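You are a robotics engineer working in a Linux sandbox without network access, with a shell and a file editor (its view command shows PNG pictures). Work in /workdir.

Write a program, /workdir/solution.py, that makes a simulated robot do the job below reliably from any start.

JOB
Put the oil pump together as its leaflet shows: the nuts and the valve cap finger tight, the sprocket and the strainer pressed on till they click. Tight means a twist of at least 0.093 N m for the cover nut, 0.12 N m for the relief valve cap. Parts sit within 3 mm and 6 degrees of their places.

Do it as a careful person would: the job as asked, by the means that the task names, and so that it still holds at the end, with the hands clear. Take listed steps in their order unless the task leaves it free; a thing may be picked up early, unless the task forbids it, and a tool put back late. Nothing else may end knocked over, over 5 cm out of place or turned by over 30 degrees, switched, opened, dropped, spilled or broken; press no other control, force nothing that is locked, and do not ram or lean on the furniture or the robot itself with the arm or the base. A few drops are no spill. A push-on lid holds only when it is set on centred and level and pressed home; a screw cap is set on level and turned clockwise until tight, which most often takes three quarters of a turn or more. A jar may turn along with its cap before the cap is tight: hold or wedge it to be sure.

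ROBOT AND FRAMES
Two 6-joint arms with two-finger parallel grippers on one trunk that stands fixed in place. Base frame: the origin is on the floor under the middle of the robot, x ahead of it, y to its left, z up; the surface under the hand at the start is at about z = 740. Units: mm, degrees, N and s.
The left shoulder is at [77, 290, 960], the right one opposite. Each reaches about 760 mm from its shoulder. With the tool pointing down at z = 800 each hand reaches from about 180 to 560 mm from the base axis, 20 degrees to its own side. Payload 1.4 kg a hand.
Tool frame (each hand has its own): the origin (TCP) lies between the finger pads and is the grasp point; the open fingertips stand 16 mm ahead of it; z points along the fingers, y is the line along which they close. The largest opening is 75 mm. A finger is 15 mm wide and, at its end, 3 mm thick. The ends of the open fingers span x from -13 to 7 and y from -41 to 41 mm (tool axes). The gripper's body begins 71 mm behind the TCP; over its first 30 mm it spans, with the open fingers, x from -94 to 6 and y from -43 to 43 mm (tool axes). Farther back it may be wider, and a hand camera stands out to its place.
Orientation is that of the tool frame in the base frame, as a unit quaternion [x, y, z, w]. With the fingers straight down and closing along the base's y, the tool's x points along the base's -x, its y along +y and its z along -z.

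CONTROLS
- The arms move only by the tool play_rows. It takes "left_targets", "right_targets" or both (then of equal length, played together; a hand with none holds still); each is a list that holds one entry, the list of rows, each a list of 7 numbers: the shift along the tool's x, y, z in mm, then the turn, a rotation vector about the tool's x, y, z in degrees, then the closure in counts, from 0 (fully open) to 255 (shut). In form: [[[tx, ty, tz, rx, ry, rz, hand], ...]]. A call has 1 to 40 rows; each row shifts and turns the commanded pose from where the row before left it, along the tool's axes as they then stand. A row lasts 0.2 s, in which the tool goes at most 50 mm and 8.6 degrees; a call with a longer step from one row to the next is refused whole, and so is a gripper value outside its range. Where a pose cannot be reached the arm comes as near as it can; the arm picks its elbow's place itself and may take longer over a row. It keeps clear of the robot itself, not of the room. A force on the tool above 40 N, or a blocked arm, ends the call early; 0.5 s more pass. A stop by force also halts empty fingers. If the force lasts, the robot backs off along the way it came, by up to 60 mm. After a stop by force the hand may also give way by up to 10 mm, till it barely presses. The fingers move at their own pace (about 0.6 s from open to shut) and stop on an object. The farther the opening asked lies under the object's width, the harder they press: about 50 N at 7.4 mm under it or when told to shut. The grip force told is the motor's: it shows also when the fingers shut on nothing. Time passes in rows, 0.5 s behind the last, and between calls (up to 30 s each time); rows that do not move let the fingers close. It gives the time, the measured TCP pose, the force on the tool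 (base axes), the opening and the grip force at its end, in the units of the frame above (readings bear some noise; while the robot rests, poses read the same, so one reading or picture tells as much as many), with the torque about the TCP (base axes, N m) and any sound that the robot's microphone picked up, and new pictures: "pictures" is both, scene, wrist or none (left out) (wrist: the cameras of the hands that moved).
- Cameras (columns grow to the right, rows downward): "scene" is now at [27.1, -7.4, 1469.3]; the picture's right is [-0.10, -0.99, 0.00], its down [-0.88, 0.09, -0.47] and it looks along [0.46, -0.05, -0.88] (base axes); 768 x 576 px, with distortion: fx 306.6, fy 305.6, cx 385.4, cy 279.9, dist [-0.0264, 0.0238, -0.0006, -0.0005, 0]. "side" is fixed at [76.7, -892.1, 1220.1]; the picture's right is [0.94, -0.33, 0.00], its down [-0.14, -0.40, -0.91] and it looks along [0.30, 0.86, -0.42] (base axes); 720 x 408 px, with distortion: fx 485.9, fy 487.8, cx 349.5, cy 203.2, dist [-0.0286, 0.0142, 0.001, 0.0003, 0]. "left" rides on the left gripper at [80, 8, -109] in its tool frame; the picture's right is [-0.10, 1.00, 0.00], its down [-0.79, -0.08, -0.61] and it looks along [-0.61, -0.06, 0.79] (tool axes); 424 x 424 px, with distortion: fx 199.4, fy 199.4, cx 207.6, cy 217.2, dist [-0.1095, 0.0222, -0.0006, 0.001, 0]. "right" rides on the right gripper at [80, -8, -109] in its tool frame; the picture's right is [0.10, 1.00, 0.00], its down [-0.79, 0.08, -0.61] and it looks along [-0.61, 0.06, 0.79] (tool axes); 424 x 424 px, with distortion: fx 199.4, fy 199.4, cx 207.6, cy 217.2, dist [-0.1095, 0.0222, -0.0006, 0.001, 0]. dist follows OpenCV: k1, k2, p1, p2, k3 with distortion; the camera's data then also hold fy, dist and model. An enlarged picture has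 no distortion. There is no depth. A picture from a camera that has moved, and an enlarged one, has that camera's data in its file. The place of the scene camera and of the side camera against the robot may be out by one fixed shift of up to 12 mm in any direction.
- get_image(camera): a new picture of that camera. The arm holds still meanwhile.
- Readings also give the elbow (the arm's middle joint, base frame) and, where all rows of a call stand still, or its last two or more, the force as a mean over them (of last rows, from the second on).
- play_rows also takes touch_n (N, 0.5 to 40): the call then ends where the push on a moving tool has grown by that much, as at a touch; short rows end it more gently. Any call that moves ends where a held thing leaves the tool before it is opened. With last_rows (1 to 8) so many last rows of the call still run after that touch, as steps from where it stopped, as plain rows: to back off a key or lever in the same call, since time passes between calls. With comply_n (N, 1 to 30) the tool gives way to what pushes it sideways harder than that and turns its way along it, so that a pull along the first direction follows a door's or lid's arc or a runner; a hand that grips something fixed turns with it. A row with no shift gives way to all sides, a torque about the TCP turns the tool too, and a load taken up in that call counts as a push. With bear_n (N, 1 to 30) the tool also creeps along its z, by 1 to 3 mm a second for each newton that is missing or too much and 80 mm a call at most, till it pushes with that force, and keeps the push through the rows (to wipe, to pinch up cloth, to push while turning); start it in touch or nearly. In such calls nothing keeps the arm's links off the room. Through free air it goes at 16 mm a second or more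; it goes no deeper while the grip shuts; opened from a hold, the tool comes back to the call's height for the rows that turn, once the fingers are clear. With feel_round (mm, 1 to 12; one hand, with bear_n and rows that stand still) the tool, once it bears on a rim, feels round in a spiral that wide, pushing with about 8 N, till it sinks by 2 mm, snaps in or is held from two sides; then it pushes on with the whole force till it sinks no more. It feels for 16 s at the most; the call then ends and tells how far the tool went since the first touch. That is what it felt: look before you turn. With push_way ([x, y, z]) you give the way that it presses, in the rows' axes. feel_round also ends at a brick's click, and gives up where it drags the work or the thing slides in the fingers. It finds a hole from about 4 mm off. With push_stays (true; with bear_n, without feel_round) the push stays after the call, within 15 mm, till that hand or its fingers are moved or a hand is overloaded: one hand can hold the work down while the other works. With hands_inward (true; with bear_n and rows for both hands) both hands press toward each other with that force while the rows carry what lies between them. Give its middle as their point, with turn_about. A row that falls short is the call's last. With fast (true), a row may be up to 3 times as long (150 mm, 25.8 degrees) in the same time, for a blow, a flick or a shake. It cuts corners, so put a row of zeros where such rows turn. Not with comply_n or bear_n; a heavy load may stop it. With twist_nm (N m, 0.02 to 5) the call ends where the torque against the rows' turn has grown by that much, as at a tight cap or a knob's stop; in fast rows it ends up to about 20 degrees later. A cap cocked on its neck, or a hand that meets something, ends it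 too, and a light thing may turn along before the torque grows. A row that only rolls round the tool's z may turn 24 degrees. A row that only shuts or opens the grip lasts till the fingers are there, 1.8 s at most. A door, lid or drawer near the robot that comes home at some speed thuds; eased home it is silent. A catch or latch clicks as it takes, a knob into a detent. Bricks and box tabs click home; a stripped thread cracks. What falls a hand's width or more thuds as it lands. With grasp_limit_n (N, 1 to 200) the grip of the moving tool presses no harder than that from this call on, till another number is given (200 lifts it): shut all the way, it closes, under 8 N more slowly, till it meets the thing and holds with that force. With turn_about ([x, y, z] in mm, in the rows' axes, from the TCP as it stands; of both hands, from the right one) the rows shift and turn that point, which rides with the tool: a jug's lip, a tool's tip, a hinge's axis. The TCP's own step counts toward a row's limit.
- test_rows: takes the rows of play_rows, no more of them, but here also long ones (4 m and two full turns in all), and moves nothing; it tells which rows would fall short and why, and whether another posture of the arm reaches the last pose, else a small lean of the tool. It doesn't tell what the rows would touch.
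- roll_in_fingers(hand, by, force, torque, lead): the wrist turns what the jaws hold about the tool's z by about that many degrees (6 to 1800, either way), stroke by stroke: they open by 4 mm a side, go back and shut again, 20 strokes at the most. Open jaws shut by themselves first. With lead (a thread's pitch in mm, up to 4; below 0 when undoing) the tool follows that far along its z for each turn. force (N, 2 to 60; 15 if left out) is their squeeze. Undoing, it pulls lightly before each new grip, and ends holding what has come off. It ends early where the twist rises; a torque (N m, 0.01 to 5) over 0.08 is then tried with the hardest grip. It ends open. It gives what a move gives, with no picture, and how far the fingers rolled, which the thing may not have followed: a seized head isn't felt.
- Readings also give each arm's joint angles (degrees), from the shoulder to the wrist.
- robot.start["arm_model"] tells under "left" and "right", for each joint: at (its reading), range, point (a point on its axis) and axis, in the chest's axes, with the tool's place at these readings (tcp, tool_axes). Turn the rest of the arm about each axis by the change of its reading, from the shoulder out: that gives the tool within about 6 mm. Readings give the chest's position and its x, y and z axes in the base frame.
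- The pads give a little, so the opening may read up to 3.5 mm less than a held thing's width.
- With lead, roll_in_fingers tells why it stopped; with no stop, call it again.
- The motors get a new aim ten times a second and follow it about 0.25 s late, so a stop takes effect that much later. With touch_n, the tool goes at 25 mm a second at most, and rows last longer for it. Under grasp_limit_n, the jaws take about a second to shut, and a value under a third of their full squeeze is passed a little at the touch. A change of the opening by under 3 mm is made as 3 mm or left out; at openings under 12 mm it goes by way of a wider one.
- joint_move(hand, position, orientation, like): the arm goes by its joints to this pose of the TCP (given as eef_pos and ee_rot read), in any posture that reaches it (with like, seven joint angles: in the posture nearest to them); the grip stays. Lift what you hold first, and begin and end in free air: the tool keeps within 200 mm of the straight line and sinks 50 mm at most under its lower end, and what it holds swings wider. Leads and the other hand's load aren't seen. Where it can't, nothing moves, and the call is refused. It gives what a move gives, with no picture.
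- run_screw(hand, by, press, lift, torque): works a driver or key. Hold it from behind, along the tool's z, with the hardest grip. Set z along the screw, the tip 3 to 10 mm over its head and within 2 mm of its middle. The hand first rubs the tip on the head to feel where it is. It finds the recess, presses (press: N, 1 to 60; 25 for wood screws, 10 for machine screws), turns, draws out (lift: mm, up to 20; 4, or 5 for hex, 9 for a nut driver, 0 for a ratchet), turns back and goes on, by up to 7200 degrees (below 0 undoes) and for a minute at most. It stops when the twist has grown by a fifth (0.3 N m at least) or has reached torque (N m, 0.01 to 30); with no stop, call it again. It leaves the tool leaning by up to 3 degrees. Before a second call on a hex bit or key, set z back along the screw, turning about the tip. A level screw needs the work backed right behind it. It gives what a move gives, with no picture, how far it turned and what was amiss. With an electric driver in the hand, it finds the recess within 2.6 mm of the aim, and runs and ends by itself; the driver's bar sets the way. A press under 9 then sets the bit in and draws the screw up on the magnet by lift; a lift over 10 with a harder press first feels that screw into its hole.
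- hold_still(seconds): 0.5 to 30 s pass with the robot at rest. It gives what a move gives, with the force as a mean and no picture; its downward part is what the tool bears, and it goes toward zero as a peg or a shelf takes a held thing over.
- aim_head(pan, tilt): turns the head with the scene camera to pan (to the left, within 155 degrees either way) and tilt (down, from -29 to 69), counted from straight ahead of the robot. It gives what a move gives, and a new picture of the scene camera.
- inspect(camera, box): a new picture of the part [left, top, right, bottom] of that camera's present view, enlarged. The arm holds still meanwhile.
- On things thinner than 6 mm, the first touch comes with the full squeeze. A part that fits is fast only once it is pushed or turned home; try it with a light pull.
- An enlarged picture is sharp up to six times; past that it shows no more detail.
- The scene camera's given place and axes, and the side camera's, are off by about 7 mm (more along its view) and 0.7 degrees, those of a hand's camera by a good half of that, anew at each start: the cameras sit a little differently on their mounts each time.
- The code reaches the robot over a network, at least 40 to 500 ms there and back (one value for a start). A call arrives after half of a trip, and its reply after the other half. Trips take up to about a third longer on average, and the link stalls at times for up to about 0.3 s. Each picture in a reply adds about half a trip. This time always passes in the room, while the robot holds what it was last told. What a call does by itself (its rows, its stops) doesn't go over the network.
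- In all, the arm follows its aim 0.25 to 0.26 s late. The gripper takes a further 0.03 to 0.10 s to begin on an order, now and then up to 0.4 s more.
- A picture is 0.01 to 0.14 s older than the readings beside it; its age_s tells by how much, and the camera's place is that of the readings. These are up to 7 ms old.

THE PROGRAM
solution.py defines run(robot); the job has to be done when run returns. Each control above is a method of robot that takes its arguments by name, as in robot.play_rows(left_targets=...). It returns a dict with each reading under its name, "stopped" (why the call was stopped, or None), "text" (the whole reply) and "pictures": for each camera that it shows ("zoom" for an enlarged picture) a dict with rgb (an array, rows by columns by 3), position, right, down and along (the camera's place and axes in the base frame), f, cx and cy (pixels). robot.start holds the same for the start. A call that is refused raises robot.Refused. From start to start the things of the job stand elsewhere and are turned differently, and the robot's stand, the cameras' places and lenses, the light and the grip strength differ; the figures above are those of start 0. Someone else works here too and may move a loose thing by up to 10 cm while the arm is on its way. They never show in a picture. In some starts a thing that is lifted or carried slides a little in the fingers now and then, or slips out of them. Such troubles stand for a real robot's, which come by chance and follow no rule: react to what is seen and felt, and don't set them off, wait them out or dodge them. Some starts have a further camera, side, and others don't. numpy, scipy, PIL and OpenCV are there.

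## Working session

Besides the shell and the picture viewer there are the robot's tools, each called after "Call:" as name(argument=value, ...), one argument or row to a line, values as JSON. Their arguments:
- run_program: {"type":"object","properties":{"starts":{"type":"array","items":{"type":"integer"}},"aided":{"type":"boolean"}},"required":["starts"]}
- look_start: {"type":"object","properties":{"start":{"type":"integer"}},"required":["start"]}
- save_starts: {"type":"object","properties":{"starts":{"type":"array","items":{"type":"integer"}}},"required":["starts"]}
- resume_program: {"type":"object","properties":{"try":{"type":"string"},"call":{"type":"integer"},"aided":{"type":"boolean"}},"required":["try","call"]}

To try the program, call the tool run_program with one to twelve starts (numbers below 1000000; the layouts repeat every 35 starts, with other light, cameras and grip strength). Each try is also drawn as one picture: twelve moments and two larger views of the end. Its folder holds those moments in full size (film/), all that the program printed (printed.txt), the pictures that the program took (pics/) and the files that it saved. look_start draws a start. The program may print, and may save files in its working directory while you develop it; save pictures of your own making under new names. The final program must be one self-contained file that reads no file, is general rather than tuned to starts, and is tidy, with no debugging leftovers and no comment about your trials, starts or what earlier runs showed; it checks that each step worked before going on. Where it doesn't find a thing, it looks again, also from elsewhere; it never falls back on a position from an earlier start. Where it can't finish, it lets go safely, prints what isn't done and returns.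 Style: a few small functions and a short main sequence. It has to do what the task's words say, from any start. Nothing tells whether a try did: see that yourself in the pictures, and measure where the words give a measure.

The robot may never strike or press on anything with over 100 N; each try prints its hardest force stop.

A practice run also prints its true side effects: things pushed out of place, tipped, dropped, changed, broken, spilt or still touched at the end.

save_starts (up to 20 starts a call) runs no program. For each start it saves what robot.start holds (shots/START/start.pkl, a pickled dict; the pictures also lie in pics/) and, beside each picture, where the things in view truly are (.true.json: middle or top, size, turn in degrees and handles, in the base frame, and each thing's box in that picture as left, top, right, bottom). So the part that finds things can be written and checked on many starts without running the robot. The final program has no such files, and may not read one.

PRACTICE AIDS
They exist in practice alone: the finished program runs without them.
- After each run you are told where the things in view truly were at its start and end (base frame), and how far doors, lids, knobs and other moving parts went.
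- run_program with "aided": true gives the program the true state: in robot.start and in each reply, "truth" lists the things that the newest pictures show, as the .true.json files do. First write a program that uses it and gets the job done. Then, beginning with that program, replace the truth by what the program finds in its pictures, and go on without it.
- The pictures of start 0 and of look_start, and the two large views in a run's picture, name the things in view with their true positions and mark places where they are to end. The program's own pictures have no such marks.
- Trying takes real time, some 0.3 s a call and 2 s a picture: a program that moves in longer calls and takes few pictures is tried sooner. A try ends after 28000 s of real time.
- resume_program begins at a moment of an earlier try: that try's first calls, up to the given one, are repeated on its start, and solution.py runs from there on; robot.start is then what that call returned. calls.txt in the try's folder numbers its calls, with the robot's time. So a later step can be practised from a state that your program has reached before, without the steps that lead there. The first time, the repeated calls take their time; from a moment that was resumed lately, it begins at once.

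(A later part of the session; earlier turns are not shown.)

Call:
run_program(
  starts=[723,724,725,726,727,728,729,730,731,732,733,734],
)

```text
start 723: the program ran to its end; ended at 2854 s after 1137 calls; force stops 0; side effects: none; picture: runs/035_start723/film.png
truly, at the start (base frame, mm): oil pump body middle [360.0, 4.0, 776.0], turned -101.0 degrees; drive gear middle [628.0, 289.0, 782.0], turned -64.0 degrees; idler gear middle [417.0, 456.0, 753.0], turned -110.0 degrees; pump cover middle [322.0, 243.0, 755.0], turned 46.0 degrees; relief plunger middle [272.0, -340.0, 751.0], turned 175.0 degrees; relief spring middle [537.0, -39.0, 754.0], turned 84.0 degrees; cover nut middle [295.0, -240.0, 746.0], turned -113.0 degrees; cover nut middle [411.0, -305.0, 746.0], turned -82.0 degrees; cover nut middle [555.0, -296.0, 746.0], turned 149.0 degrees; drive sprocket middle [513.0, 404.0, 760.0], turned 103.0 degrees; relief valve cap middle [539.0, -81.0, 749.0], turned 84.0 degrees; pickup strainer middle [380.0, -193.0, 757.0], turned -19.0 degrees; gear board middle [468.0, 284.0, 749.0], turned -84.0 degrees; valve board middle [477.0, -270.0, 752.0], turned -90.0 degrees
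truly, at the end (base frame, mm): oil pump body middle [360.0, 4.0, 776.0], turned -101.0 degrees; drive gear middle [363.0, 20.0, 798.0], turned -138.0 degrees; idler gear middle [357.0, -11.0, 779.0], turned 139.0 degrees; pump cover middle [361.0, 4.0, 807.0], turned -101.0 degrees; relief plunger middle [343.0, -88.0, 767.0], turned -111.0 degrees; relief spring middle [342.0, -88.0, 792.0], turned 46.0 degrees; cover nut middle [398.0, 44.0, 806.0], turned -80.0 degrees; cover nut middle [352.0, -42.0, 806.0], turned -62.0 degrees; cover nut middle [339.0, 55.0, 806.0], turned 170.0 degrees; drive sprocket middle [363.0, 20.0, 833.0], turned 21.0 degrees; relief valve cap middle [343.0, -88.0, 816.0], turned 130.0 degrees; pickup strainer middle [438.0, -195.0, 768.0], turned 162.0 degrees; gear board middle [468.0, 284.0, 749.0], turned -84.0 degrees; valve board middle [478.0, -270.0, 752.0], turned -90.0 degrees
truly, parts that move: brake pad box right front ear turns from 90 (shut) to 0 (open) degrees: -0 at the start, -0 to -0 on the way, -0 at the end; brake pad box inner wall turns from 90 (shut) to 0 (open) degrees: 0 at the start, 0 to 0 on the way, 0 at the end; brake pad box wall top turns from 90 (shut) to 0 (open) degrees: -0 at the start, -0 to -0 on the way, -0 at the end; brake pad box front wall turns from 90 (shut) to 0 (open) degrees: -0 at the start, -0 to -0 on the way, -0 at the end
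Attempt 1 at the nut: the nut is not where it was.
Attempt 1 at the strainer: the right arm did not arrive: stopped in row 15 (right hand): the held thing left the tool; the commanded pose is now the measured one.
Attempt 2 at the strainer: the strainer is not where it was.
Attempt 3 at the strainer: the strainer is not where it was.
Attempt 4 at the strainer: the strainer is not where it was.
Attempt 5 at the strainer: the strainer is not where it was.
Attempt 6 at the strainer: no way was found to bring the strainer to its place.
Attempt 7 at the strainer: the strainer is not where it was.
Attempt 8 at the strainer: something is in the way of the right hand.
Not done: strainer.

start 724: the program ran to its end; ended at 2077 s after 1090 calls; force stops 0; side effects: none; picture: runs/035_start724/film.png
truly, at the start (base frame, mm): oil pump body middle [473.0, 7.0, 776.0], turned 167.0 degrees; drive gear middle [570.0, 155.0, 782.0], turned -41.0 degrees; idler gear middle [318.0, 150.0, 753.0], turned -20.0 degrees; pump cover middle [414.0, 303.0, 755.0], turned -107.0 degrees; relief plunger middle [324.0, -185.0, 751.0], turned 90.0 degrees; relief spring middle [311.0, -75.0, 754.0], turned -111.0 degrees; cover nut middle [358.0, 148.0, 746.0], turned 143.0 degrees; cover nut middle [463.0, -255.0, 746.0], turned -38.0 degrees; cover nut middle [460.0, -365.0, 746.0], turned 157.0 degrees; drive sprocket middle [306.0, 373.0, 750.0], turned -139.0 degrees; relief valve cap middle [435.0, -139.0, 749.0], turned 27.0 degrees; pickup strainer middle [359.0, -225.0, 757.0], turned 89.0 degrees; gear board middle [537.0, 360.0, 749.0], turned -90.0 degrees; valve board middle [527.0, -220.0, 752.0], turned -90.0 degrees
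truly, at the end (base frame, mm): oil pump body middle [473.0, 7.0, 776.0], turned 167.0 degrees; drive gear middle [489.0, 3.0, 798.0], turned -63.0 degrees; idler gear middle [458.0, 10.0, 779.0], turned -74.0 degrees; pump cover middle [474.0, 7.0, 807.0], turned 167.0 degrees; relief plunger middle [382.0, 27.0, 767.0], turned -35.0 degrees; relief spring middle [382.0, 28.0, 792.0], turned -97.0 degrees; cover nut middle [428.0, 17.0, 806.0], turned -172.0 degrees; cover nut middle [512.0, -32.0, 806.0], turned -39.0 degrees; cover nut middle [525.0, 26.0, 806.0], turned -150.0 degrees; drive sprocket middle [489.0, 3.0, 833.0], turned -138.0 degrees; relief valve cap middle [382.0, 27.0, 816.0], turned -43.0 degrees; pickup strainer middle [563.0, -13.0, 806.0], turned 157.0 degrees; brake pad box right front ear middle [-74.0, -517.0, 741.0], turned to -0.0 degrees (shut 90.0, open 0.0); brake pad box inner wall middle [-26.0, -630.0, 741.0], turned to 0.0 degrees (shut 90.0, open 0.0); brake pad box wall top middle [-51.0, -630.0, 741.0], turned to -0.0 degrees (shut 90.0, open 0.0); brake pad box front wall middle [-76.0, -630.0, 741.0], turned to -0.0 degrees (shut 90.0, open 0.0)
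truly, parts that move: brake pad box inner wall turns from 90 (shut) to 0 (open) degrees: 0 at the start, 0 to 0 on the way, 0 at the end; brake pad box front wall turns from 90 (shut) to 0 (open) degrees: -0 at the start, -0 to -0 on the way, -0 at the end; brake pad box right side turns from 90 (shut) to 0 (open) degrees: 0 at the start, 0 to 0 on the way, 0 at the end; brake pad box right front ear turns from 90 (shut) to 0 (open) degrees: -0 at the start, -0 to -0 on the way, -0 at the end; brake pad box wall top turns from 90 (shut) to 0 (open) degrees: -0 at the start, -0 to -0 on the way, -0 at the end
Attempt 1 at the idler gear: the idler gear is not where it was.
Attempt 1 at the nut: something is in the way of the right hand.
Attempt 1 at the valve cap: the right arm did not arrive: stopped in row 8 (right hand): the held thing left the tool; the commanded pose is now the measured one.
The oil pump is assembled.

start 725: the program ran to its end; ended at 1611 s after 738 calls; force stops 0; side effects: none; picture: runs/035_start725/film.png
truly, at the start (base frame, mm): oil pump body middle [384.0, -61.0, 776.0], turned -174.0 degrees; drive gear middle [578.0, 253.0, 782.0], turned -177.0 degrees; idler gear middle [517.0, 195.0, 753.0], turned 78.0 degrees; pump cover middle [324.0, 179.0, 755.0], turned -67.0 degrees; relief plunger middle [539.0, -381.0, 751.0], turned -119.0 degrees; relief spring middle [543.0, -71.0, 754.0], turned 30.0 degrees; cover nut middle [658.0, -290.0, 746.0], turned -147.0 degrees; cover nut middle [631.0, -252.0, 746.0], turned 166.0 degrees; cover nut middle [333.0, -247.0, 746.0], turned 161.0 degrees; drive sprocket middle [396.0, 457.0, 750.0], turned 123.0 degrees; relief valve cap middle [391.0, -423.0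, 749.0], turned 63.0 degrees; pickup strainer middle [367.0, -354.0, 757.0], turned -74.0 degrees; valve board middle [477.0, -270.0, 752.0], turned -90.0 degrees; gear board middle [461.0, 320.0, 749.0], turned -91.0 degrees
truly, at the end (base frame, mm): oil pump body middle [384.0, -61.0, 776.0], turned -174.0 degrees; drive gear middle [400.0, -60.0, 798.0], turned 136.0 degrees; idler gear middle [368.0, -63.0, 779.0], turned 79.0 degrees; pump cover middle [385.0, -61.0, 807.0], turned -174.0 degrees; relief plunger middle [290.0, -71.0, 767.0], turned -72.0 degrees; relief spring middle [292.0, -72.0, 792.0], turned 107.0 degrees; cover nut middle [426.0, -27.0, 806.0], turned -95.0 degrees; cover nut middle [433.0, -86.0, 806.0], turned -163.0 degrees; cover nut middle [337.0, -66.0, 806.0], turned 127.0 degrees; drive sprocket middle [400.0, -60.0, 833.0], turned 92.0 degrees; relief valve cap middle [290.0, -71.0, 816.0], turned -176.0 degrees; pickup strainer middle [475.0, -52.0, 806.0], turned -160.0 degrees; gear board middle [461.0, 320.0, 749.0], turned -91.0 degrees; valve board middle [477.0, -270.0, 752.0], turned -90.0 degrees; brake pad box right front ear middle [-123.0, -567.0, 741.0], turned to -0.0 degrees (shut 90.0, open 0.0)
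truly, parts that move: brake pad box right front ear turns from 90 (shut) to 0 (open) degrees: -0 at the start, -0 to -0 on the way, -0 at the end; brake pad box inner wall turns from 90 (shut) to 0 (open) degrees: 0 at the start, 0 to 0 on the way, 0 at the end; brake pad box front wall turns from 90 (shut) to 0 (open) degrees: -0 at the start, -0 to -0 on the way, -0 at the end
Attempt 1 at the plunger: the right arm did not arrive: it was held up.
The oil pump is assembled.

start 726: the program ran to its end; ended at 1894 s after 869 calls; force stops 0; side effects: none; picture: runs/035_start726/film.png
truly, at the start (base frame, mm): oil pump body middle [348.0, -318.0, 776.0], turned -47.0 degrees; drive gear middle [413.0, -89.0, 782.0], turned -10.0 degrees; idler gear middle [412.0, -203.0, 753.0], turned 35.0 degrees; pump cover middle [553.0, -56.0, 755.0], turned -103.0 degrees; relief plunger middle [252.0, -425.0, 751.0], turned -92.0 degrees; relief spring middle [167.0, -776.0, 754.0], turned -128.0 degrees; cover nut middle [209.0, -475.0, 746.0], turned 49.0 degrees; cover nut middle [184.0, -394.0, 746.0], turned -150.0 degrees; cover nut middle [61.0, -729.0, 746.0], turned 86.0 degrees; drive sprocket middle [486.0, -453.0, 750.0], turned -80.0 degrees; relief valve cap middle [95.0, -484.0, 749.0], turned 128.0 degrees; pickup strainer middle [298.0, -464.0, 757.0], turned 124.0 degrees; valve board middle [182.0, -634.0, 752.0], turned -135.0 degrees; oil pump leaflet middle [537.0, -653.0, 873.0], turned -137.0 degrees; gear board middle [599.0, -231.0, 749.0], turned -135.0 degrees
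truly, at the end (base frame, mm): oil pump body middle [349.0, -318.0, 776.0], turned -47.0 degrees; drive gear middle [337.0, -306.0, 798.0], turned -34.0 degrees; idler gear middle [360.0, -330.0, 779.0], turned 7.0 degrees; pump cover middle [349.0, -318.0, 807.0], turned -47.0 degrees; relief plunger middle [413.0, -386.0, 767.0], turned -107.0 degrees; relief spring middle [413.0, -387.0, 792.0], turned -66.0 degrees; cover nut middle [381.0, -352.0, 806.0], turned 16.0 degrees; cover nut middle [339.0, -264.0, 806.0], turned -63.0 degrees; cover nut middle [295.0, -305.0, 806.0], turned 173.0 degrees; drive sprocket middle [337.0, -306.0, 833.0], turned 112.0 degrees; relief valve cap middle [413.0, -387.0, 816.0], turned -17.0 degrees; pickup strainer middle [286.0, -251.0, 806.0], turned -63.0 degrees; valve board middle [182.0, -634.0, 752.0], turned -135.0 degrees
The oil pump is assembled.

start 727: the program ran to its end; ended at 1777 s after 753 calls; force stops 0; side effects: none; picture: runs/035_start727/film.png
truly, at the start (base frame, mm): oil pump body middle [401.0, 133.0, 776.0], turned 0.0 degrees; drive gear middle [340.0, 243.0, 782.0], turned -178.0 degrees; idler gear middle [525.0, 327.0, 753.0], turned -154.0 degrees; pump cover middle [312.0, 412.0, 755.0], turned 7.0 degrees; relief plunger middle [235.0, -33.0, 751.0], turned -40.0 degrees; relief spring middle [343.0, -292.0, 754.0], turned -15.0 degrees; cover nut middle [361.0, -225.0, 746.0], turned -138.0 degrees; cover nut middle [345.0, -48.0, 746.0], turned 74.0 degrees; cover nut middle [467.0, -394.0, 746.0], turned -8.0 degrees; drive sprocket middle [364.0, -51.0, 759.0], turned 81.0 degrees; relief valve cap middle [284.0, -214.0, 749.0], turned 60.0 degrees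; pickup strainer middle [506.0, 15.0, 757.0], turned 87.0 degrees; gear board middle [437.0, 360.0, 749.0], turned -90.0 degrees; valve board middle [427.0, -220.0, 752.0], turned -90.0 degrees; oil pump leaflet middle [691.0, 136.0, 873.0], turned -97.0 degrees
truly, at the end (base frame, mm): oil pump body middle [401.0, 133.0, 776.0], turned 0.0 degrees; drive gear middle [385.0, 133.0, 798.0], turned -174.0 degrees; idler gear middle [417.0, 133.0, 779.0], turned 151.0 degrees; pump cover middle [401.0, 133.0, 807.0], turned 0.0 degrees; relief plunger middle [495.0, 133.0, 767.0], turned 136.0 degrees; relief spring middle [495.0, 134.0, 792.0], turned -39.0 degrees; cover nut middle [355.0, 164.0, 806.0], turned -8.0 degrees; cover nut middle [448.0, 133.0, 806.0], turned 150.0 degrees; cover nut middle [355.0, 104.0, 806.0], turned 99.0 degrees; drive sprocket middle [385.0, 133.0, 833.0], turned -153.0 degrees; relief valve cap middle [495.0, 133.0, 816.0], turned 140.0 degrees; pickup strainer middle [309.0, 134.0, 806.0], turned 118.0 degrees; gear board middle [437.0, 360.0, 749.0], turned -90.0 degrees; valve board middle [427.0, -220.0, 752.0], turned -90.0 degrees
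truly, parts that move: brake pad box right front ear turns from 90 (shut) to 0 (open) degrees: -0 at the start, -0 to -0 on the way, -0 at the end; brake pad box inner wall turns from 90 (shut) to 0 (open) degrees: 0 at the start, 0 to 0 on the way, 0 at the end; brake pad box wall top turns from 90 (shut) to 0 (open) degrees: -0 at the start, -0 to -0 on the way, -0 at the end; brake pad box front wall turns from 90 (shut) to 0 (open) degrees: -0 at the start, -0 to -0 on the way, -0 at the end
The oil pump is assembled.

start 728: the program ran to its end; ended at 1682 s after 970 calls; force stops 0; side effects: none; picture: runs/035_start728/film.png
truly, at the start (base frame, mm): oil pump body middle [491.0, -49.0, 776.0], turned -93.0 degrees; drive gear middle [437.0, 193.0, 782.0], turned 67.0 degrees; idler gear middle [385.0, 110.0, 753.0], turned 71.0 degrees; pump cover middle [337.0, -57.0, 755.0], turned -91.0 degrees; relief plunger middle [622.0, -183.0, 751.0], turned -121.0 degrees; relief spring middle [600.0, -238.0, 754.0], turned -26.0 degrees; cover nut middle [412.0, -507.0, 746.0], turned 80.0 degrees; cover nut middle [406.0, -413.0, 746.0], turned -98.0 degrees; cover nut middle [603.0, -330.0, 746.0], turned -92.0 degrees; drive sprocket middle [387.0, 324.0, 750.0], turned 8.0 degrees; relief valve cap middle [310.0, -305.0, 749.0], turned 96.0 degrees; pickup strainer middle [577.0, -425.0, 774.0], turned -110.0 degrees; valve board middle [527.0, -347.0, 752.0], turned -86.0 degrees; gear board middle [537.0, 260.0, 749.0], turned -90.0 degrees; oil pump leaflet middle [734.0, 74.0, 873.0], turned -79.0 degrees
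truly, at the end (base frame, mm): oil pump body middle [491.0, -49.0, 776.0], turned -92.0 degrees; drive gear middle [492.0, -33.0, 798.0], turned 88.0 degrees; idler gear middle [490.0, -65.0, 779.0], turned -25.0 degrees; pump cover middle [491.0, -49.0, 807.0], turned -92.0 degrees; relief plunger middle [487.0, -142.0, 767.0], turned -86.0 degrees; relief spring middle [488.0, -144.0, 792.0], turned -28.0 degrees; cover nut middle [463.0, -1.0, 806.0], turned 145.0 degrees; cover nut middle [523.0, -4.0, 806.0], turned 30.0 degrees; cover nut middle [489.0, -96.0, 806.0], turned -45.0 degrees; drive sprocket middle [492.0, -33.0, 833.0], turned -90.0 degrees; relief valve cap middle [487.0, -143.0, 816.0], turned -123.0 degrees; pickup strainer middle [495.0, 43.0, 806.0], turned -57.0 degrees; brake pad box right front ear middle [-74.0, -617.0, 741.0], turned to -0.0 degrees (shut 90.0, open 0.0)
truly, parts that move: brake pad box right front ear turns from 90 (shut) to 0 (open) degrees: -0 at the start, -0 to -0 on the way, -0 at the end; brake pad box inner wall turns from 90 (shut) to 0 (open) degrees: 0 at the start, 0 to 0 on the way, 0 at the end; brake pad box right side turns from 90 (shut) to 0 (open) degrees: 0 at the start, 0 to 0 on the way, 0 at the end; brake pad box wall top turns from 90 (shut) to 0 (open) degrees: -0 at the start, -0 to -0 on the way, -0 at the end
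Attempt 1 at the idler gear: the idler gear is not where it was.
The oil pump is assembled.

start 729: the program ran to its end; ended at 2067 s after 1002 calls; force stops 0; side effects: none; picture: runs/035_start729/film.png
truly, at the start (base frame, mm): oil pump body middle [452.0, -24.0, 776.0], turned -85.0 degrees; drive gear middle [591.0, 295.0, 782.0], turned -141.0 degrees; idler gear middle [406.0, 334.0, 753.0], turned 1.0 degrees; pump cover middle [347.0, 208.0, 755.0], turned -106.0 degrees; relief plunger middle [550.0, -150.0, 751.0], turned 176.0 degrees; relief spring middle [343.0, -384.0, 754.0], turned 112.0 degrees; cover nut middle [339.0, -97.0, 746.0], turned -134.0 degrees; cover nut middle [293.0, 53.0, 746.0], turned 115.0 degrees; cover nut middle [380.0, -369.0, 746.0], turned -142.0 degrees; drive sprocket middle [434.0, 413.0, 750.0], turned -70.0 degrees; relief valve cap middle [332.0, -153.0, 749.0], turned 10.0 degrees; pickup strainer middle [350.0, -294.0, 757.0], turned 138.0 degrees; gear board middle [487.0, 260.0, 749.0], turned -90.0 degrees; valve board middle [477.0, -320.0, 752.0], turned -90.0 degrees
truly, at the end (base frame, mm): oil pump body middle [450.0, -23.0, 776.0], turned -84.0 degrees; drive gear middle [448.0, -7.0, 798.0], turned -170.0 degrees; idler gear middle [451.0, -39.0, 779.0], turned -21.0 degrees; pump cover middle [450.0, -23.0, 807.0], turned -84.0 degrees; relief plunger middle [550.0, -150.0, 751.0], turned 176.0 degrees; relief spring middle [343.0, -384.0, 754.0], turned 112.0 degrees; cover nut middle [455.0, -70.0, 806.0], turned -153.0 degrees; cover nut middle [475.0, 26.0, 811.0], turned -8.0 degrees; cover nut middle [385.0, -368.0, 746.0], turned -142.0 degrees; drive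 sprocket middle [434.0, 413.0, 750.0], turned -70.0 degrees; relief valve cap middle [332.0, -153.0, 749.0], turned 10.0 degrees; pickup strainer middle [350.0, -294.0, 757.0], turned 138.0 degrees; valve board middle [477.0, -320.0, 752.0], turned -90.0 degrees
truly, parts that move: brake pad box inner wall turns from 90 (shut) to 0 (open) degrees: 0 at the start, 0 to 0 on the way, 0 at the end
Attempt 1 at the nut: the nut is not where it was.
Attempt 1 at the nut: the nut is not seen in its place.
Attempt 2 at the nut: the nut is not where it was.
Attempt 3 at the nut: the nut does not go into its place.
Attempt 4 at the nut: the nut does not go into its place.
Attempt 5 at the nut: the left hand is held fast.
Attempt 6 at the nut: the nut does not go into its place.
Attempt 7 at the nut: the nut does not go into its place.
Attempt 8 at the nut: the nut does not go into its place.
Not done: nut, nut, plunger, spring, valve cap, sprocket, strainer.

start 730: the program ran to its end; ended at 1343 s after 726 calls; force stops 0; side effects: none; picture: runs/035_start730/film.png
truly, at the start (base frame, mm): oil pump body middle [411.0, -63.0, 776.0], turned 85.0 degrees; drive gear middle [637.0, 304.0, 782.0], turned 168.0 degrees; idler gear middle [560.0, 203.0, 753.0], turned -117.0 degrees; pump cover middle [327.0, 175.0, 755.0], turned -116.0 degrees; relief plunger middle [523.0, -57.0, 751.0], turned 76.0 degrees; relief spring middle [582.0, -396.0, 754.0], turned -90.0 degrees; cover nut middle [399.0, -392.0, 746.0], turned -3.0 degrees; cover nut middle [289.0, -164.0, 746.0], turned -57.0 degrees; cover nut middle [270.0, -478.0, 746.0], turned -173.0 degrees; drive sprocket middle [414.0, 297.0, 750.0], turned 54.0 degrees; relief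 valve cap middle [561.0, -293.0, 749.0], turned -135.0 degrees; pickup strainer middle [565.0, -187.0, 757.0], turned 34.0 degrees; gear board middle [487.0, 210.0, 749.0], turned -90.0 degrees; valve board middle [505.0, -384.0, 752.0], turned -96.0 degrees
truly, at the end (base frame, mm): oil pump body middle [411.0, -63.0, 776.0], turned 85.0 degrees; drive gear middle [410.0, -79.0, 798.0], turned 121.0 degrees; idler gear middle [412.0, -47.0, 779.0], turned -153.0 degrees; pump cover middle [412.0, -64.0, 807.0], turned 85.0 degrees; relief plunger middle [419.0, 31.0, 767.0], turned 79.0 degrees; relief spring middle [418.0, 30.0, 792.0], turned -35.0 degrees; cover nut middle [377.0, -106.0, 806.0], turned -1.0 degrees; cover nut middle [415.0, -16.0, 806.0], turned 26.0 degrees; cover nut middle [437.0, -111.0, 806.0], turned -69.0 degrees; drive sprocket middle [410.0, -79.0, 833.0], turned -50.0 degrees; relief valve cap middle [419.0, 31.0, 816.0], turned -35.0 degrees; pickup strainer middle [403.0, -155.0, 806.0], turned 103.0 degrees; valve board middle [504.0, -383.0, 752.0], turned -96.0 degrees
truly, parts that move: brake pad box right front ear turns from 90 (shut) to 0 (open) degrees: -0 at the start, -0 to -0 on the way, -0 at the end
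The oil pump is assembled.

start 731: the program ran to its end; ended at 1750 s after 801 calls; force stops 0; side effects: none; picture: runs/035_start731/film.png
truly, at the start (base frame, mm): oil pump body middle [298.0, -135.0, 776.0], turned -96.0 degrees; drive gear middle [482.0, 404.0, 782.0], turned 47.0 degrees; idler gear middle [476.0, 336.0, 753.0], turned -29.0 degrees; pump cover middle [296.0, 368.0, 755.0], turned -117.0 degrees; relief plunger middle [355.0, -344.0, 751.0], turned 77.0 degrees; relief spring middle [404.0, -166.0, 747.0], turned -14.0 degrees; cover nut middle [432.0, -361.0, 746.0], turned -77.0 degrees; cover nut middle [412.0, -140.0, 746.0], turned -164.0 degrees; cover nut middle [533.0, -45.0, 746.0], turned -74.0 degrees; drive sprocket middle [445.0, 163.0, 764.0], turned 3.0 degrees; relief valve cap middle [640.0, -288.0, 752.0], turned 112.0 degrees; pickup strainer middle [335.0, -456.0, 757.0], turned -145.0 degrees; valve board middle [587.0, -190.0, 752.0], turned -85.0 degrees; gear board middle [483.0, 194.0, 749.0], turned -62.0 degrees
truly, at the end (base frame, mm): oil pump body middle [298.0, -135.0, 776.0], turned -96.0 degrees; drive gear middle [300.0, -120.0, 798.0], turned -26.0 degrees; idler gear middle [297.0, -151.0, 779.0], turned -142.0 degrees; pump cover middle [299.0, -136.0, 807.0], turned -96.0 degrees; relief plunger middle [289.0, -229.0, 767.0], turned 94.0 degrees; relief spring middle [289.0, -230.0, 792.0], turned -109.0 degrees; cover nut middle [273.0, -87.0, 806.0], turned 15.0 degrees; cover nut middle [294.0, -182.0, 806.0], turned 159.0 degrees; cover nut middle [333.0, -93.0, 806.0], turned -53.0 degrees; drive sprocket middle [300.0, -120.0, 833.0], turned 173.0 degrees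; relief valve cap middle [289.0, -229.0, 816.0], turned 59.0 degrees; pickup strainer middle [308.0, -44.0, 806.0], turned -77.0 degrees; brake pad box right front ear middle [-124.0, -567.0, 741.0], turned to -0.0 degrees (shut 90.0, open 0.0)
truly, parts that move: brake pad box right front ear turns from 90 (shut) to 0 (open) degrees: -0 at the start, -0 to -0 on the way, -0 at the end; brake pad box inner wall turns from 90 (shut) to 0 (open) degrees: 0 at the start, 0 to 0 on the way, 0 at the end; brake pad box wall top turns from 90 (shut) to 0 (open) degrees: -0 at the start, -0 to -0 on the way, -0 at the end; brake pad box front wall turns from 90 (shut) to 0 (open) degrees: -0 at the start, -0 to -0 on the way, -0 at the end
Attempt 1 at the spring: the spring is not where it was.
Attempt 2 at the spring: the spring is not where it was.
The oil pump is assembled.

start 732: the program ran to its end; ended at 1566 s after 805 calls; force stops 0; side effects: none; picture: runs/035_start732/film.png
truly, at the start (base frame, mm): oil pump body middle [460.0, 36.0, 776.0], turned -90.0 degrees; drive gear middle [330.0, 81.0, 782.0], turned -81.0 degrees; idler gear middle [558.0, 147.0, 753.0], turned -86.0 degrees; pump cover middle [320.0, 290.0, 755.0], turned -77.0 degrees; relief plunger middle [356.0, -135.0, 751.0], turned -44.0 degrees; relief spring middle [584.0, -11.0, 754.0], turned 168.0 degrees; cover nut middle [606.0, -285.0, 746.0], turned -83.0 degrees; cover nut middle [331.0, -51.0, 746.0], turned 133.0 degrees; cover nut middle [560.0, -125.0, 746.0], turned 16.0 degrees; drive sprocket middle [362.0, 407.0, 750.0], turned 53.0 degrees; relief valve cap middle [482.0, -321.0, 749.0], turned -54.0 degrees; pickup strainer middle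 [391.0, -452.0, 757.0], turned -103.0 degrees; gear board middle [487.0, 310.0, 749.0], turned -90.0 degrees; valve board middle [455.0, -239.0, 752.0], turned -107.0 degrees
truly, at the end (base frame, mm): oil pump body middle [460.0, 36.0, 776.0], turned -90.0 degrees; drive gear middle [461.0, 52.0, 798.0], turned -104.0 degrees; idler gear middle [460.0, 21.0, 779.0], turned -143.0 degrees; pump cover middle [461.0, 36.0, 807.0], turned -90.0 degrees; relief plunger middle [461.0, -58.0, 767.0], turned -64.0 degrees; relief spring middle [462.0, -56.0, 792.0], turned 110.0 degrees; cover nut middle [430.0, 82.0, 806.0], turned -21.0 degrees; cover nut middle [461.0, -11.0, 806.0], turned -168.0 degrees; cover nut middle [490.0, 83.0, 806.0], turned 33.0 degrees; drive sprocket middle [461.0, 52.0, 833.0], turned 47.0 degrees; relief valve cap middle [461.0, -58.0, 816.0], turned 9.0 degrees; pickup strainer middle [460.0, 128.0, 806.0], turned -163.0 degrees; valve board middle [455.0, -239.0, 752.0], turned -107.0 degrees; gear board middle [487.0, 310.0, 749.0], turned -90.0 degrees; brake pad box right front ear middle [-123.0, -567.0, 741.0], turned to -0.0 degrees (shut 90.0, open 0.0)
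truly, parts that move: brake pad box right front ear turns from 90 (shut) to 0 (open) degrees: -0 at the start, -0 to -0 on the way, -0 at the end; brake pad box inner wall turns from 90 (shut) to 0 (open) degrees: 0 at the start, 0 to 0 on the way, 0 at the end; brake pad box wall top turns from 90 (shut) to 0 (open) degrees: -0 at the start, -0 to -0 on the way, -0 at the end; brake pad box front wall turns from 90 (shut) to 0 (open) degrees: -0 at the start, -0 to -0 on the way, -0 at the end
The oil pump is assembled.

start 733: the program ran to its end; ended at 1516 s after 751 calls; force stops 0; side effects: none; picture: runs/035_start733/film.png
truly, at the start (base frame, mm): oil pump body middle [350.0, 1.0, 776.0], turned 176.0 degrees; drive gear middle [629.0, 364.0, 782.0], turned 6.0 degrees; idler gear middle [543.0, 58.0, 753.0], turned -53.0 degrees; pump cover middle [355.0, 273.0, 755.0], turned -34.0 degrees; relief plunger middle [454.0, -372.0, 751.0], turned -47.0 degrees; relief spring middle [552.0, -99.0, 754.0], turned 63.0 degrees; cover nut middle [344.0, -141.0, 746.0], turned 30.0 degrees; cover nut middle [391.0, -100.0, 746.0], turned -99.0 degrees; cover nut middle [407.0, -208.0, 746.0], turned -139.0 degrees; drive sprocket middle [274.0, 127.0, 750.0], turned -106.0 degrees; relief valve cap middle [292.0, -261.0, 749.0], turned -48.0 degrees; pickup strainer middle [566.0, -45.0, 757.0], turned -7.0 degrees; valve board middle [477.0, -220.0, 752.0], turned -90.0 degrees; gear board middle [487.0, 360.0, 749.0], turned -90.0 degrees
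truly, at the end (base frame, mm): oil pump body middle [350.0, 1.0, 776.0], turned 176.0 degrees; idler gear middle [334.0, 2.0, 779.0], turned -46.0 degrees; pump cover middle [350.0, 1.0, 807.0], turned 176.0 degrees; relief plunger middle [256.0, 7.0, 767.0], turned 19.0 degrees; relief spring middle [257.0, 6.0, 792.0], turned 64.0 degrees; cover nut middle [394.0, -32.0, 806.0], turned 27.0 degrees; cover nut middle [303.0, 4.0, 806.0], turned -85.0 degrees; cover nut middle [397.0, 28.0, 806.0], turned -86.0 degrees; drive sprocket middle [366.0, 0.0, 833.0], turned -72.0 degrees; relief valve cap middle [256.0, 7.0, 816.0], turned -41.0 degrees; pickup strainer middle [441.0, -5.0, 806.0], turned -121.0 degrees; brake pad box right front ear middle [-124.0, -517.0, 741.0], turned to -0.0 degrees (shut 90.0, open 0.0); gear board middle [487.0, 360.0, 749.0], turned -90.0 degrees; brake pad box inner wall middle [-76.0, -630.0, 741.0], turned to 0.0 degrees (shut 90.0, open 0.0); valve board middle [477.0, -220.0, 752.0], turned -90.0 degrees
truly, parts that move: brake pad box right front ear turns from 90 (shut) to 0 (open) degrees: -0 at the start, -0 to -0 on the way, -0 at the end; brake pad box inner wall turns from 90 (shut) to 0 (open) degrees: 0 at the start, 0 to 0 on the way, 0 at the end; brake pad box wall top turns from 90 (shut) to 0 (open) degrees: -0 at the start, -0 to -0 on the way, -0 at the end; brake pad box front wall turns from 90 (shut) to 0 (open) degrees: -0 at the start, -0 to -0 on the way, -0 at the end
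Attempt 1 at the valve cap: the valve cap is not where it was.
The oil pump is assembled.

start 734: the program ran to its end; ended at 1757 s after 780 calls; force stops 0; side effects: none; picture: runs/035_start734/film.png
truly, at the start (base frame, mm): oil pump body middle [393.0, 6.0, 776.0], turned -91.0 degrees; drive gear middle [568.0, 178.0, 782.0], turned 18.0 degrees; idler gear middle [401.0, 397.0, 753.0], turned -164.0 degrees; pump cover middle [286.0, 311.0, 755.0], turned 58.0 degrees; relief plunger middle [564.0, 61.0, 751.0], turned -99.0 degrees; relief spring middle [254.0, -306.0, 754.0], turned 25.0 degrees; cover nut middle [433.0, -190.0, 746.0], turned 60.0 degrees; cover nut middle [296.0, -128.0, 746.0], turned -157.0 degrees; cover nut middle [257.0, 21.0, 746.0], turned -47.0 degrees; drive sprocket middle [570.0, 405.0, 750.0], turned -5.0 degrees; relief valve cap middle [548.0, -37.0, 749.0], turned 27.0 degrees; pickup strainer middle [448.0, -321.0, 757.0], turned 114.0 degrees; gear board middle [487.0, 310.0, 749.0], turned -90.0 degrees; valve board middle [546.0, -294.0, 752.0], turned -118.0 degrees
truly, at the end (base frame, mm): oil pump body middle [393.0, 6.0, 776.0], turned -91.0 degrees; drive gear middle [393.0, 22.0, 798.0], turned -10.0 degrees; idler gear middle [392.0, -10.0, 779.0], turned 122.0 degrees; pump cover middle [393.0, 6.0, 807.0], turned -91.0 degrees; relief plunger middle [391.0, -88.0, 767.0], turned -106.0 degrees; relief spring middle [391.0, -88.0, 792.0], turned -151.0 degrees; cover nut middle [363.0, 53.0, 806.0], turned 100.0 degrees; cover nut middle [423.0, 52.0, 806.0], turned -160.0 degrees; cover nut middle [392.0, -41.0, 806.0], turned -91.0 degrees; drive sprocket middle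 [393.0, 22.0, 833.0], turned -61.0 degrees; relief valve cap middle [391.0, -88.0, 816.0], turned 70.0 degrees; pickup strainer middle [394.0, 98.0, 806.0], turned -91.0 degrees; gear board middle [487.0, 310.0, 749.0], turned -90.0 degrees; brake pad box right front ear middle [-124.0, -567.0, 741.0], turned to -0.0 degrees (shut 90.0, open 0.0)
truly, parts that move: brake pad box right front ear turns from 90 (shut) to 0 (open) degrees: -0 at the start, -0 to -0 on the way, -0 at the end
Attempt 1 at the plunger: the fingers missed the plunger.
The oil pump is assembled.
```

```bash
cd /workdir/runs; ls 035_start723 035_start723/film | head -30; ls 035_start723/pics | wc -l; ls 035_start723/pics | tail -5; tail -3 035_start723/calls.txt | cut -c1-300
```

```text
035_start723:
calls.txt
film
film.png
pics
printed.txt
solution.py

035_start723/film:
00_0s.png
01_75s.png
02_186s.png
03_291s.png
04_478s.png
05_744s.png
06_1138s.png
07_1410s.png
08_1683s.png
09_2084s.png
10_2604s.png
11_2854s.png
740
994_zoom.png
995_zoom.json
995_zoom.png
996_zoom.json
996_zoom.png
1135 2846.9 s play_rows
1136 2849.0 s play_rows
1137 2853.4 s play_rows
```

View /workdir/runs/035_start723/film.png

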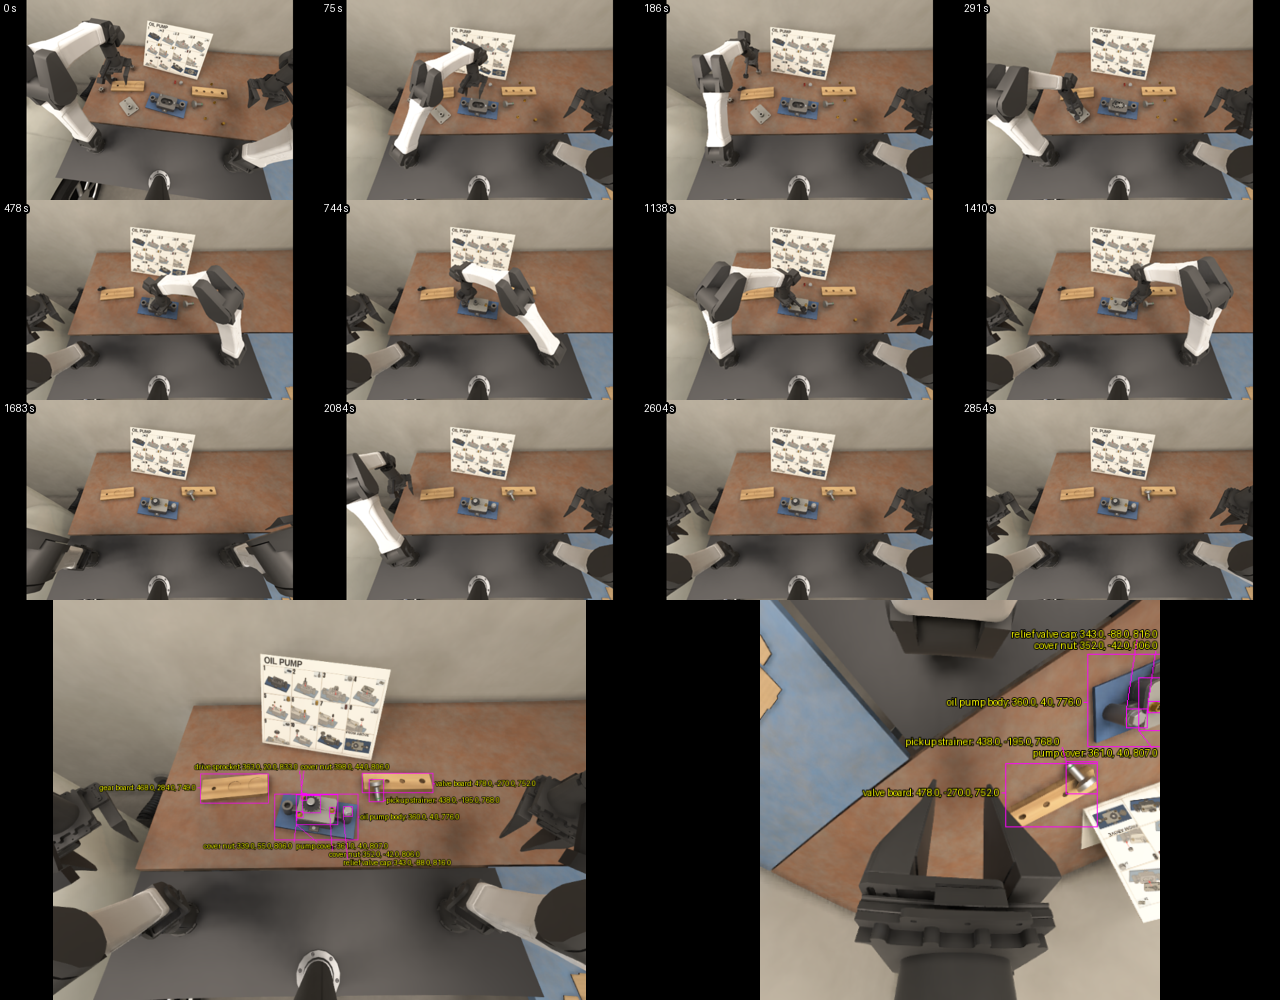

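View /workdir/runs/035_start729/film.png

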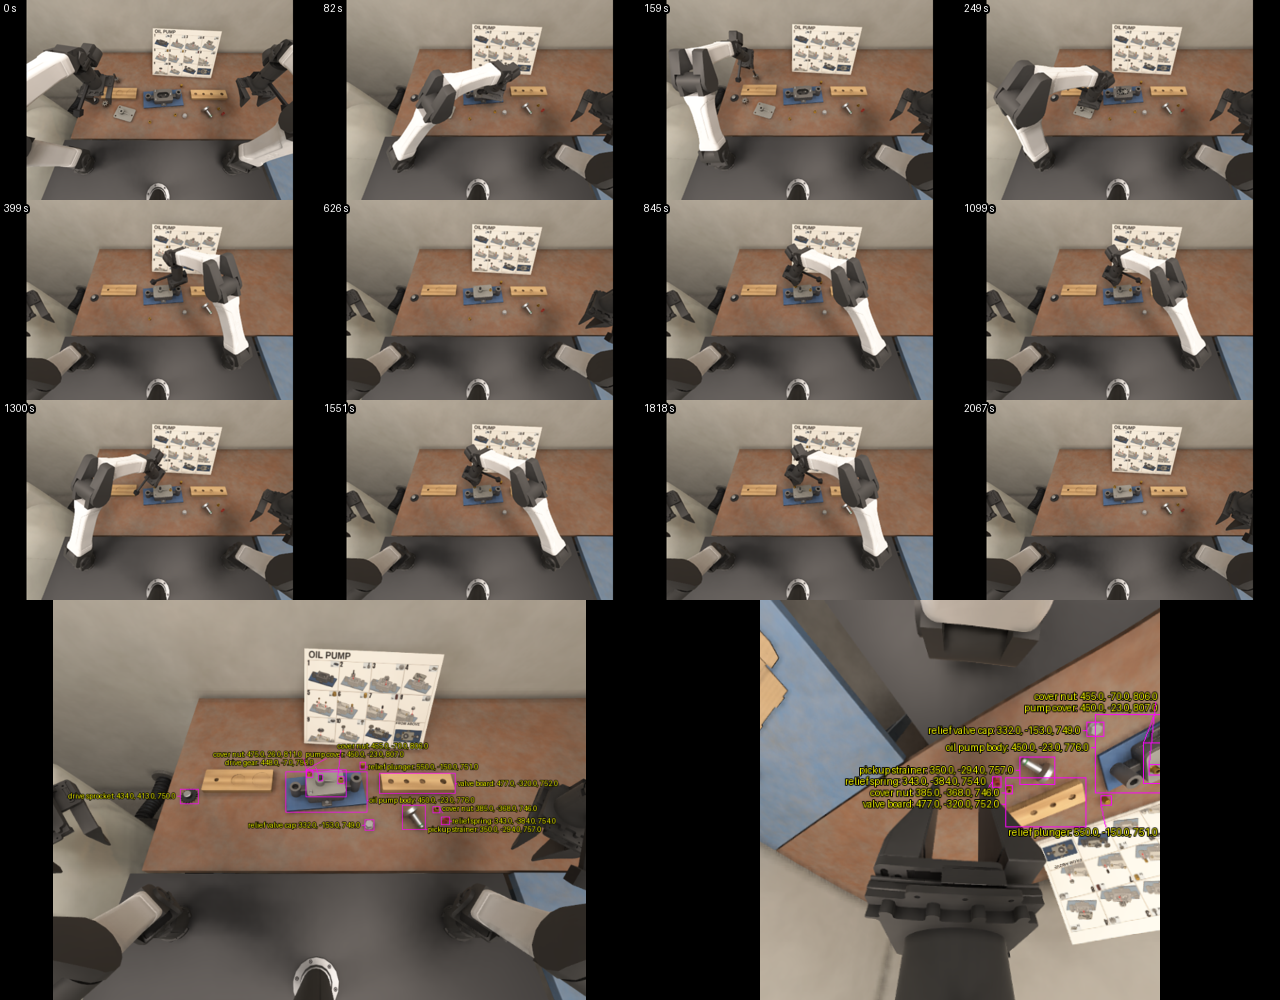

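```bash
cd /workdir/runs; cat ../dev/mont.py; grep -n "aim_head" 035_start729/calls.txt | tr '\n' ';'; echo; grep -n "aim_head" 035_start723/calls.txt | tr '\n' ';'; echo; ls 035_start729/pics | head -8; cat 035_start729/pics/$(ls 035_start729/pics | tail -2 | head -1)
```

```text
import sys
from PIL import Image, ImageDraw
def mont(paths, cols, out, size=None, labels=None, crop=None):
    ims=[Image.open(p).convert('RGB') if isinstance(p,str) else (Image.fromarray(p) if not isinstance(p,Image.Image) else p) for p in paths]
    if crop: ims=[i.crop(crop) for i in ims]
    if size: ims=[i.resize(size,Image.LANCZOS) for i in ims]
    w=max(i.width for i in ims);h=max(i.height for i in ims)
    rows=(len(ims)+cols-1)//cols
    W=Image.new('RGB',(w*cols,h*rows))
    for k,i in enumerate(ims):
        W.paste(i,(k%cols*w,k//cols*h))
        if labels: ImageDraw.Draw(W).text((k%cols*w+3,k//cols*h+3),str(labels[k]),fill=(255,255,0))
    W.save(out)
if __name__=='__main__':
    cols=int(sys.argv[1]); sz=None if sys.argv[2]=='-' else tuple(map(int,sys.argv[2].split('x')))
    mont(sys.argv[3:],cols,'/workdir/dev/v.png',sz,[p.split('/')[-1] for p in sys.argv[3:]])
5:5 11.9 s aim_head;170:170 324.9 s aim_head;348:348 693.9 s aim_head;372:372 753.2 s aim_head;485:485 981.3 s aim_head;603:603 1235.0 s aim_head;641:641 1325.8 s aim_head;785:785 1636.6 s aim_head;900:900 1858.0 s aim_head;
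5:5 13.0 s aim_head;167:167 359.8 s aim_head;743:743 1628.7 s aim_head;767:767 1683.3 s aim_head;896:896 2145.8 s aim_head;926:926 2210.5 s aim_head;955:955 2278.6 s aim_head;981:981 2342.3 s aim_head;1104:1104 2779.3 s aim_head;
000_left.json
000_left.png
000_right.json
000_right.png
000_scene.json
000_scene.png
000_side.json
000_side.png
{"position": [444.9, -75.9, 920.4], "right": [-0.9799, 0.1949, -0.0443], "down": [0.0711, 0.5469, 0.8342], "along": [0.1868, 0.8142, -0.5497], "f": 323.4, "cx": 206.0, "cy": 331.3, "age_s": 0.039}
```

```bash
cd /workdir/runs/035_start729; sed -n 300,348p calls.txt | awk '{printf "%s:%s ",$1,$4}'; echo; python3 ../../dev/mont.py 5 380x380 $(for i in $(seq 312 347); do ls pics/${i}_zoom.png 2>/dev/null; done | tail -10)
```

```text
300:inspect 301:play_rows 302:play_rows 303:play_rows 304:inspect 305:play_rows 306:play_rows 307:play_rows 308:inspect 309:play_rows 310:play_rows 311:play_rows 312:play_rows 313:play_rows 314:play_rows 315:inspect 316:play_rows 317:inspect 318:inspect 319:play_rows 320:play_rows 321:inspect 322:inspect 323:play_rows 324:play_rows 325:play_rows 326:play_rows 327:play_rows 328:play_rows 329:play_rows 330:joint_move 331:play_rows 332:play_rows 333:inspect 334:inspect 335:play_rows 336:play_rows 337:inspect 338:inspect 339:play_rows 340:inspect 341:inspect 342:joint_move 343:play_rows 344:play_rows 345:play_rows 346:play_rows 347:play_rows 348:aim_head 
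```

View /workdir/dev/v.png

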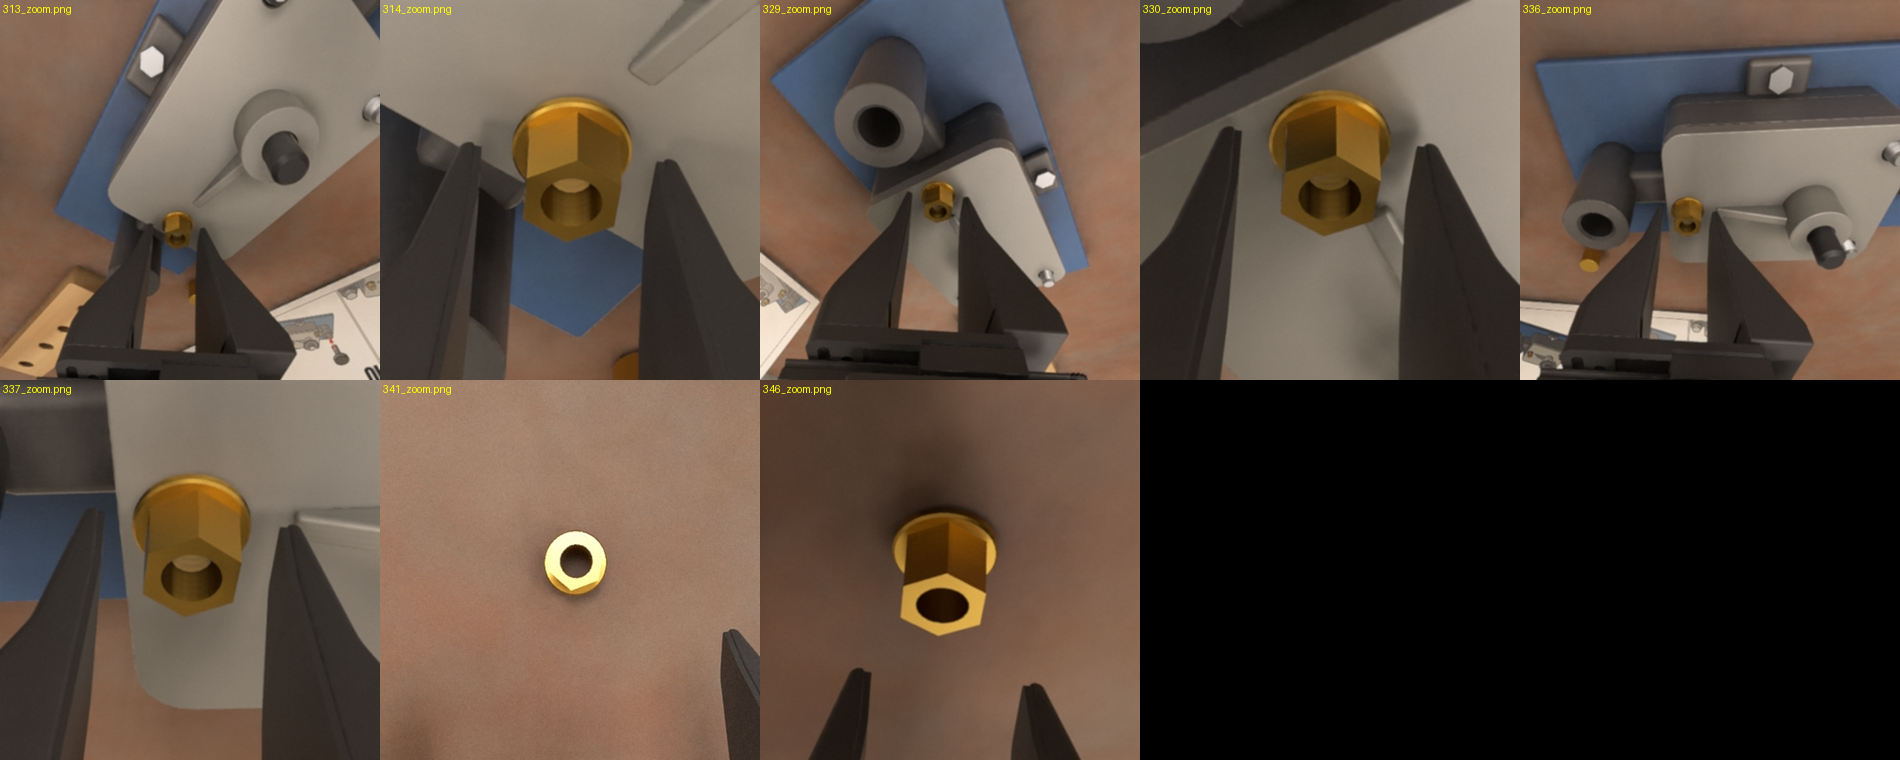

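```bash
cd /workdir/runs/035_start729; ls pics/*scene.png | tr '\n' ' '; n=$(ls pics/*scene.png | sed 's/pics.//;s/_.*//' | sort -n | sed -n 4p); python3 ../../dev/mont.py 6 316x316 $(for i in $(seq 347 $n); do ls pics/${i}_zoom.png 2>/dev/null; done | tail -12)
```

```text
pics/000_scene.png pics/006_scene.png pics/197_scene.png pics/387_scene.png pics/412_scene.png pics/529_scene.png pics/651_scene.png pics/690_scene.png pics/838_scene.png pics/955_scene.png 
```

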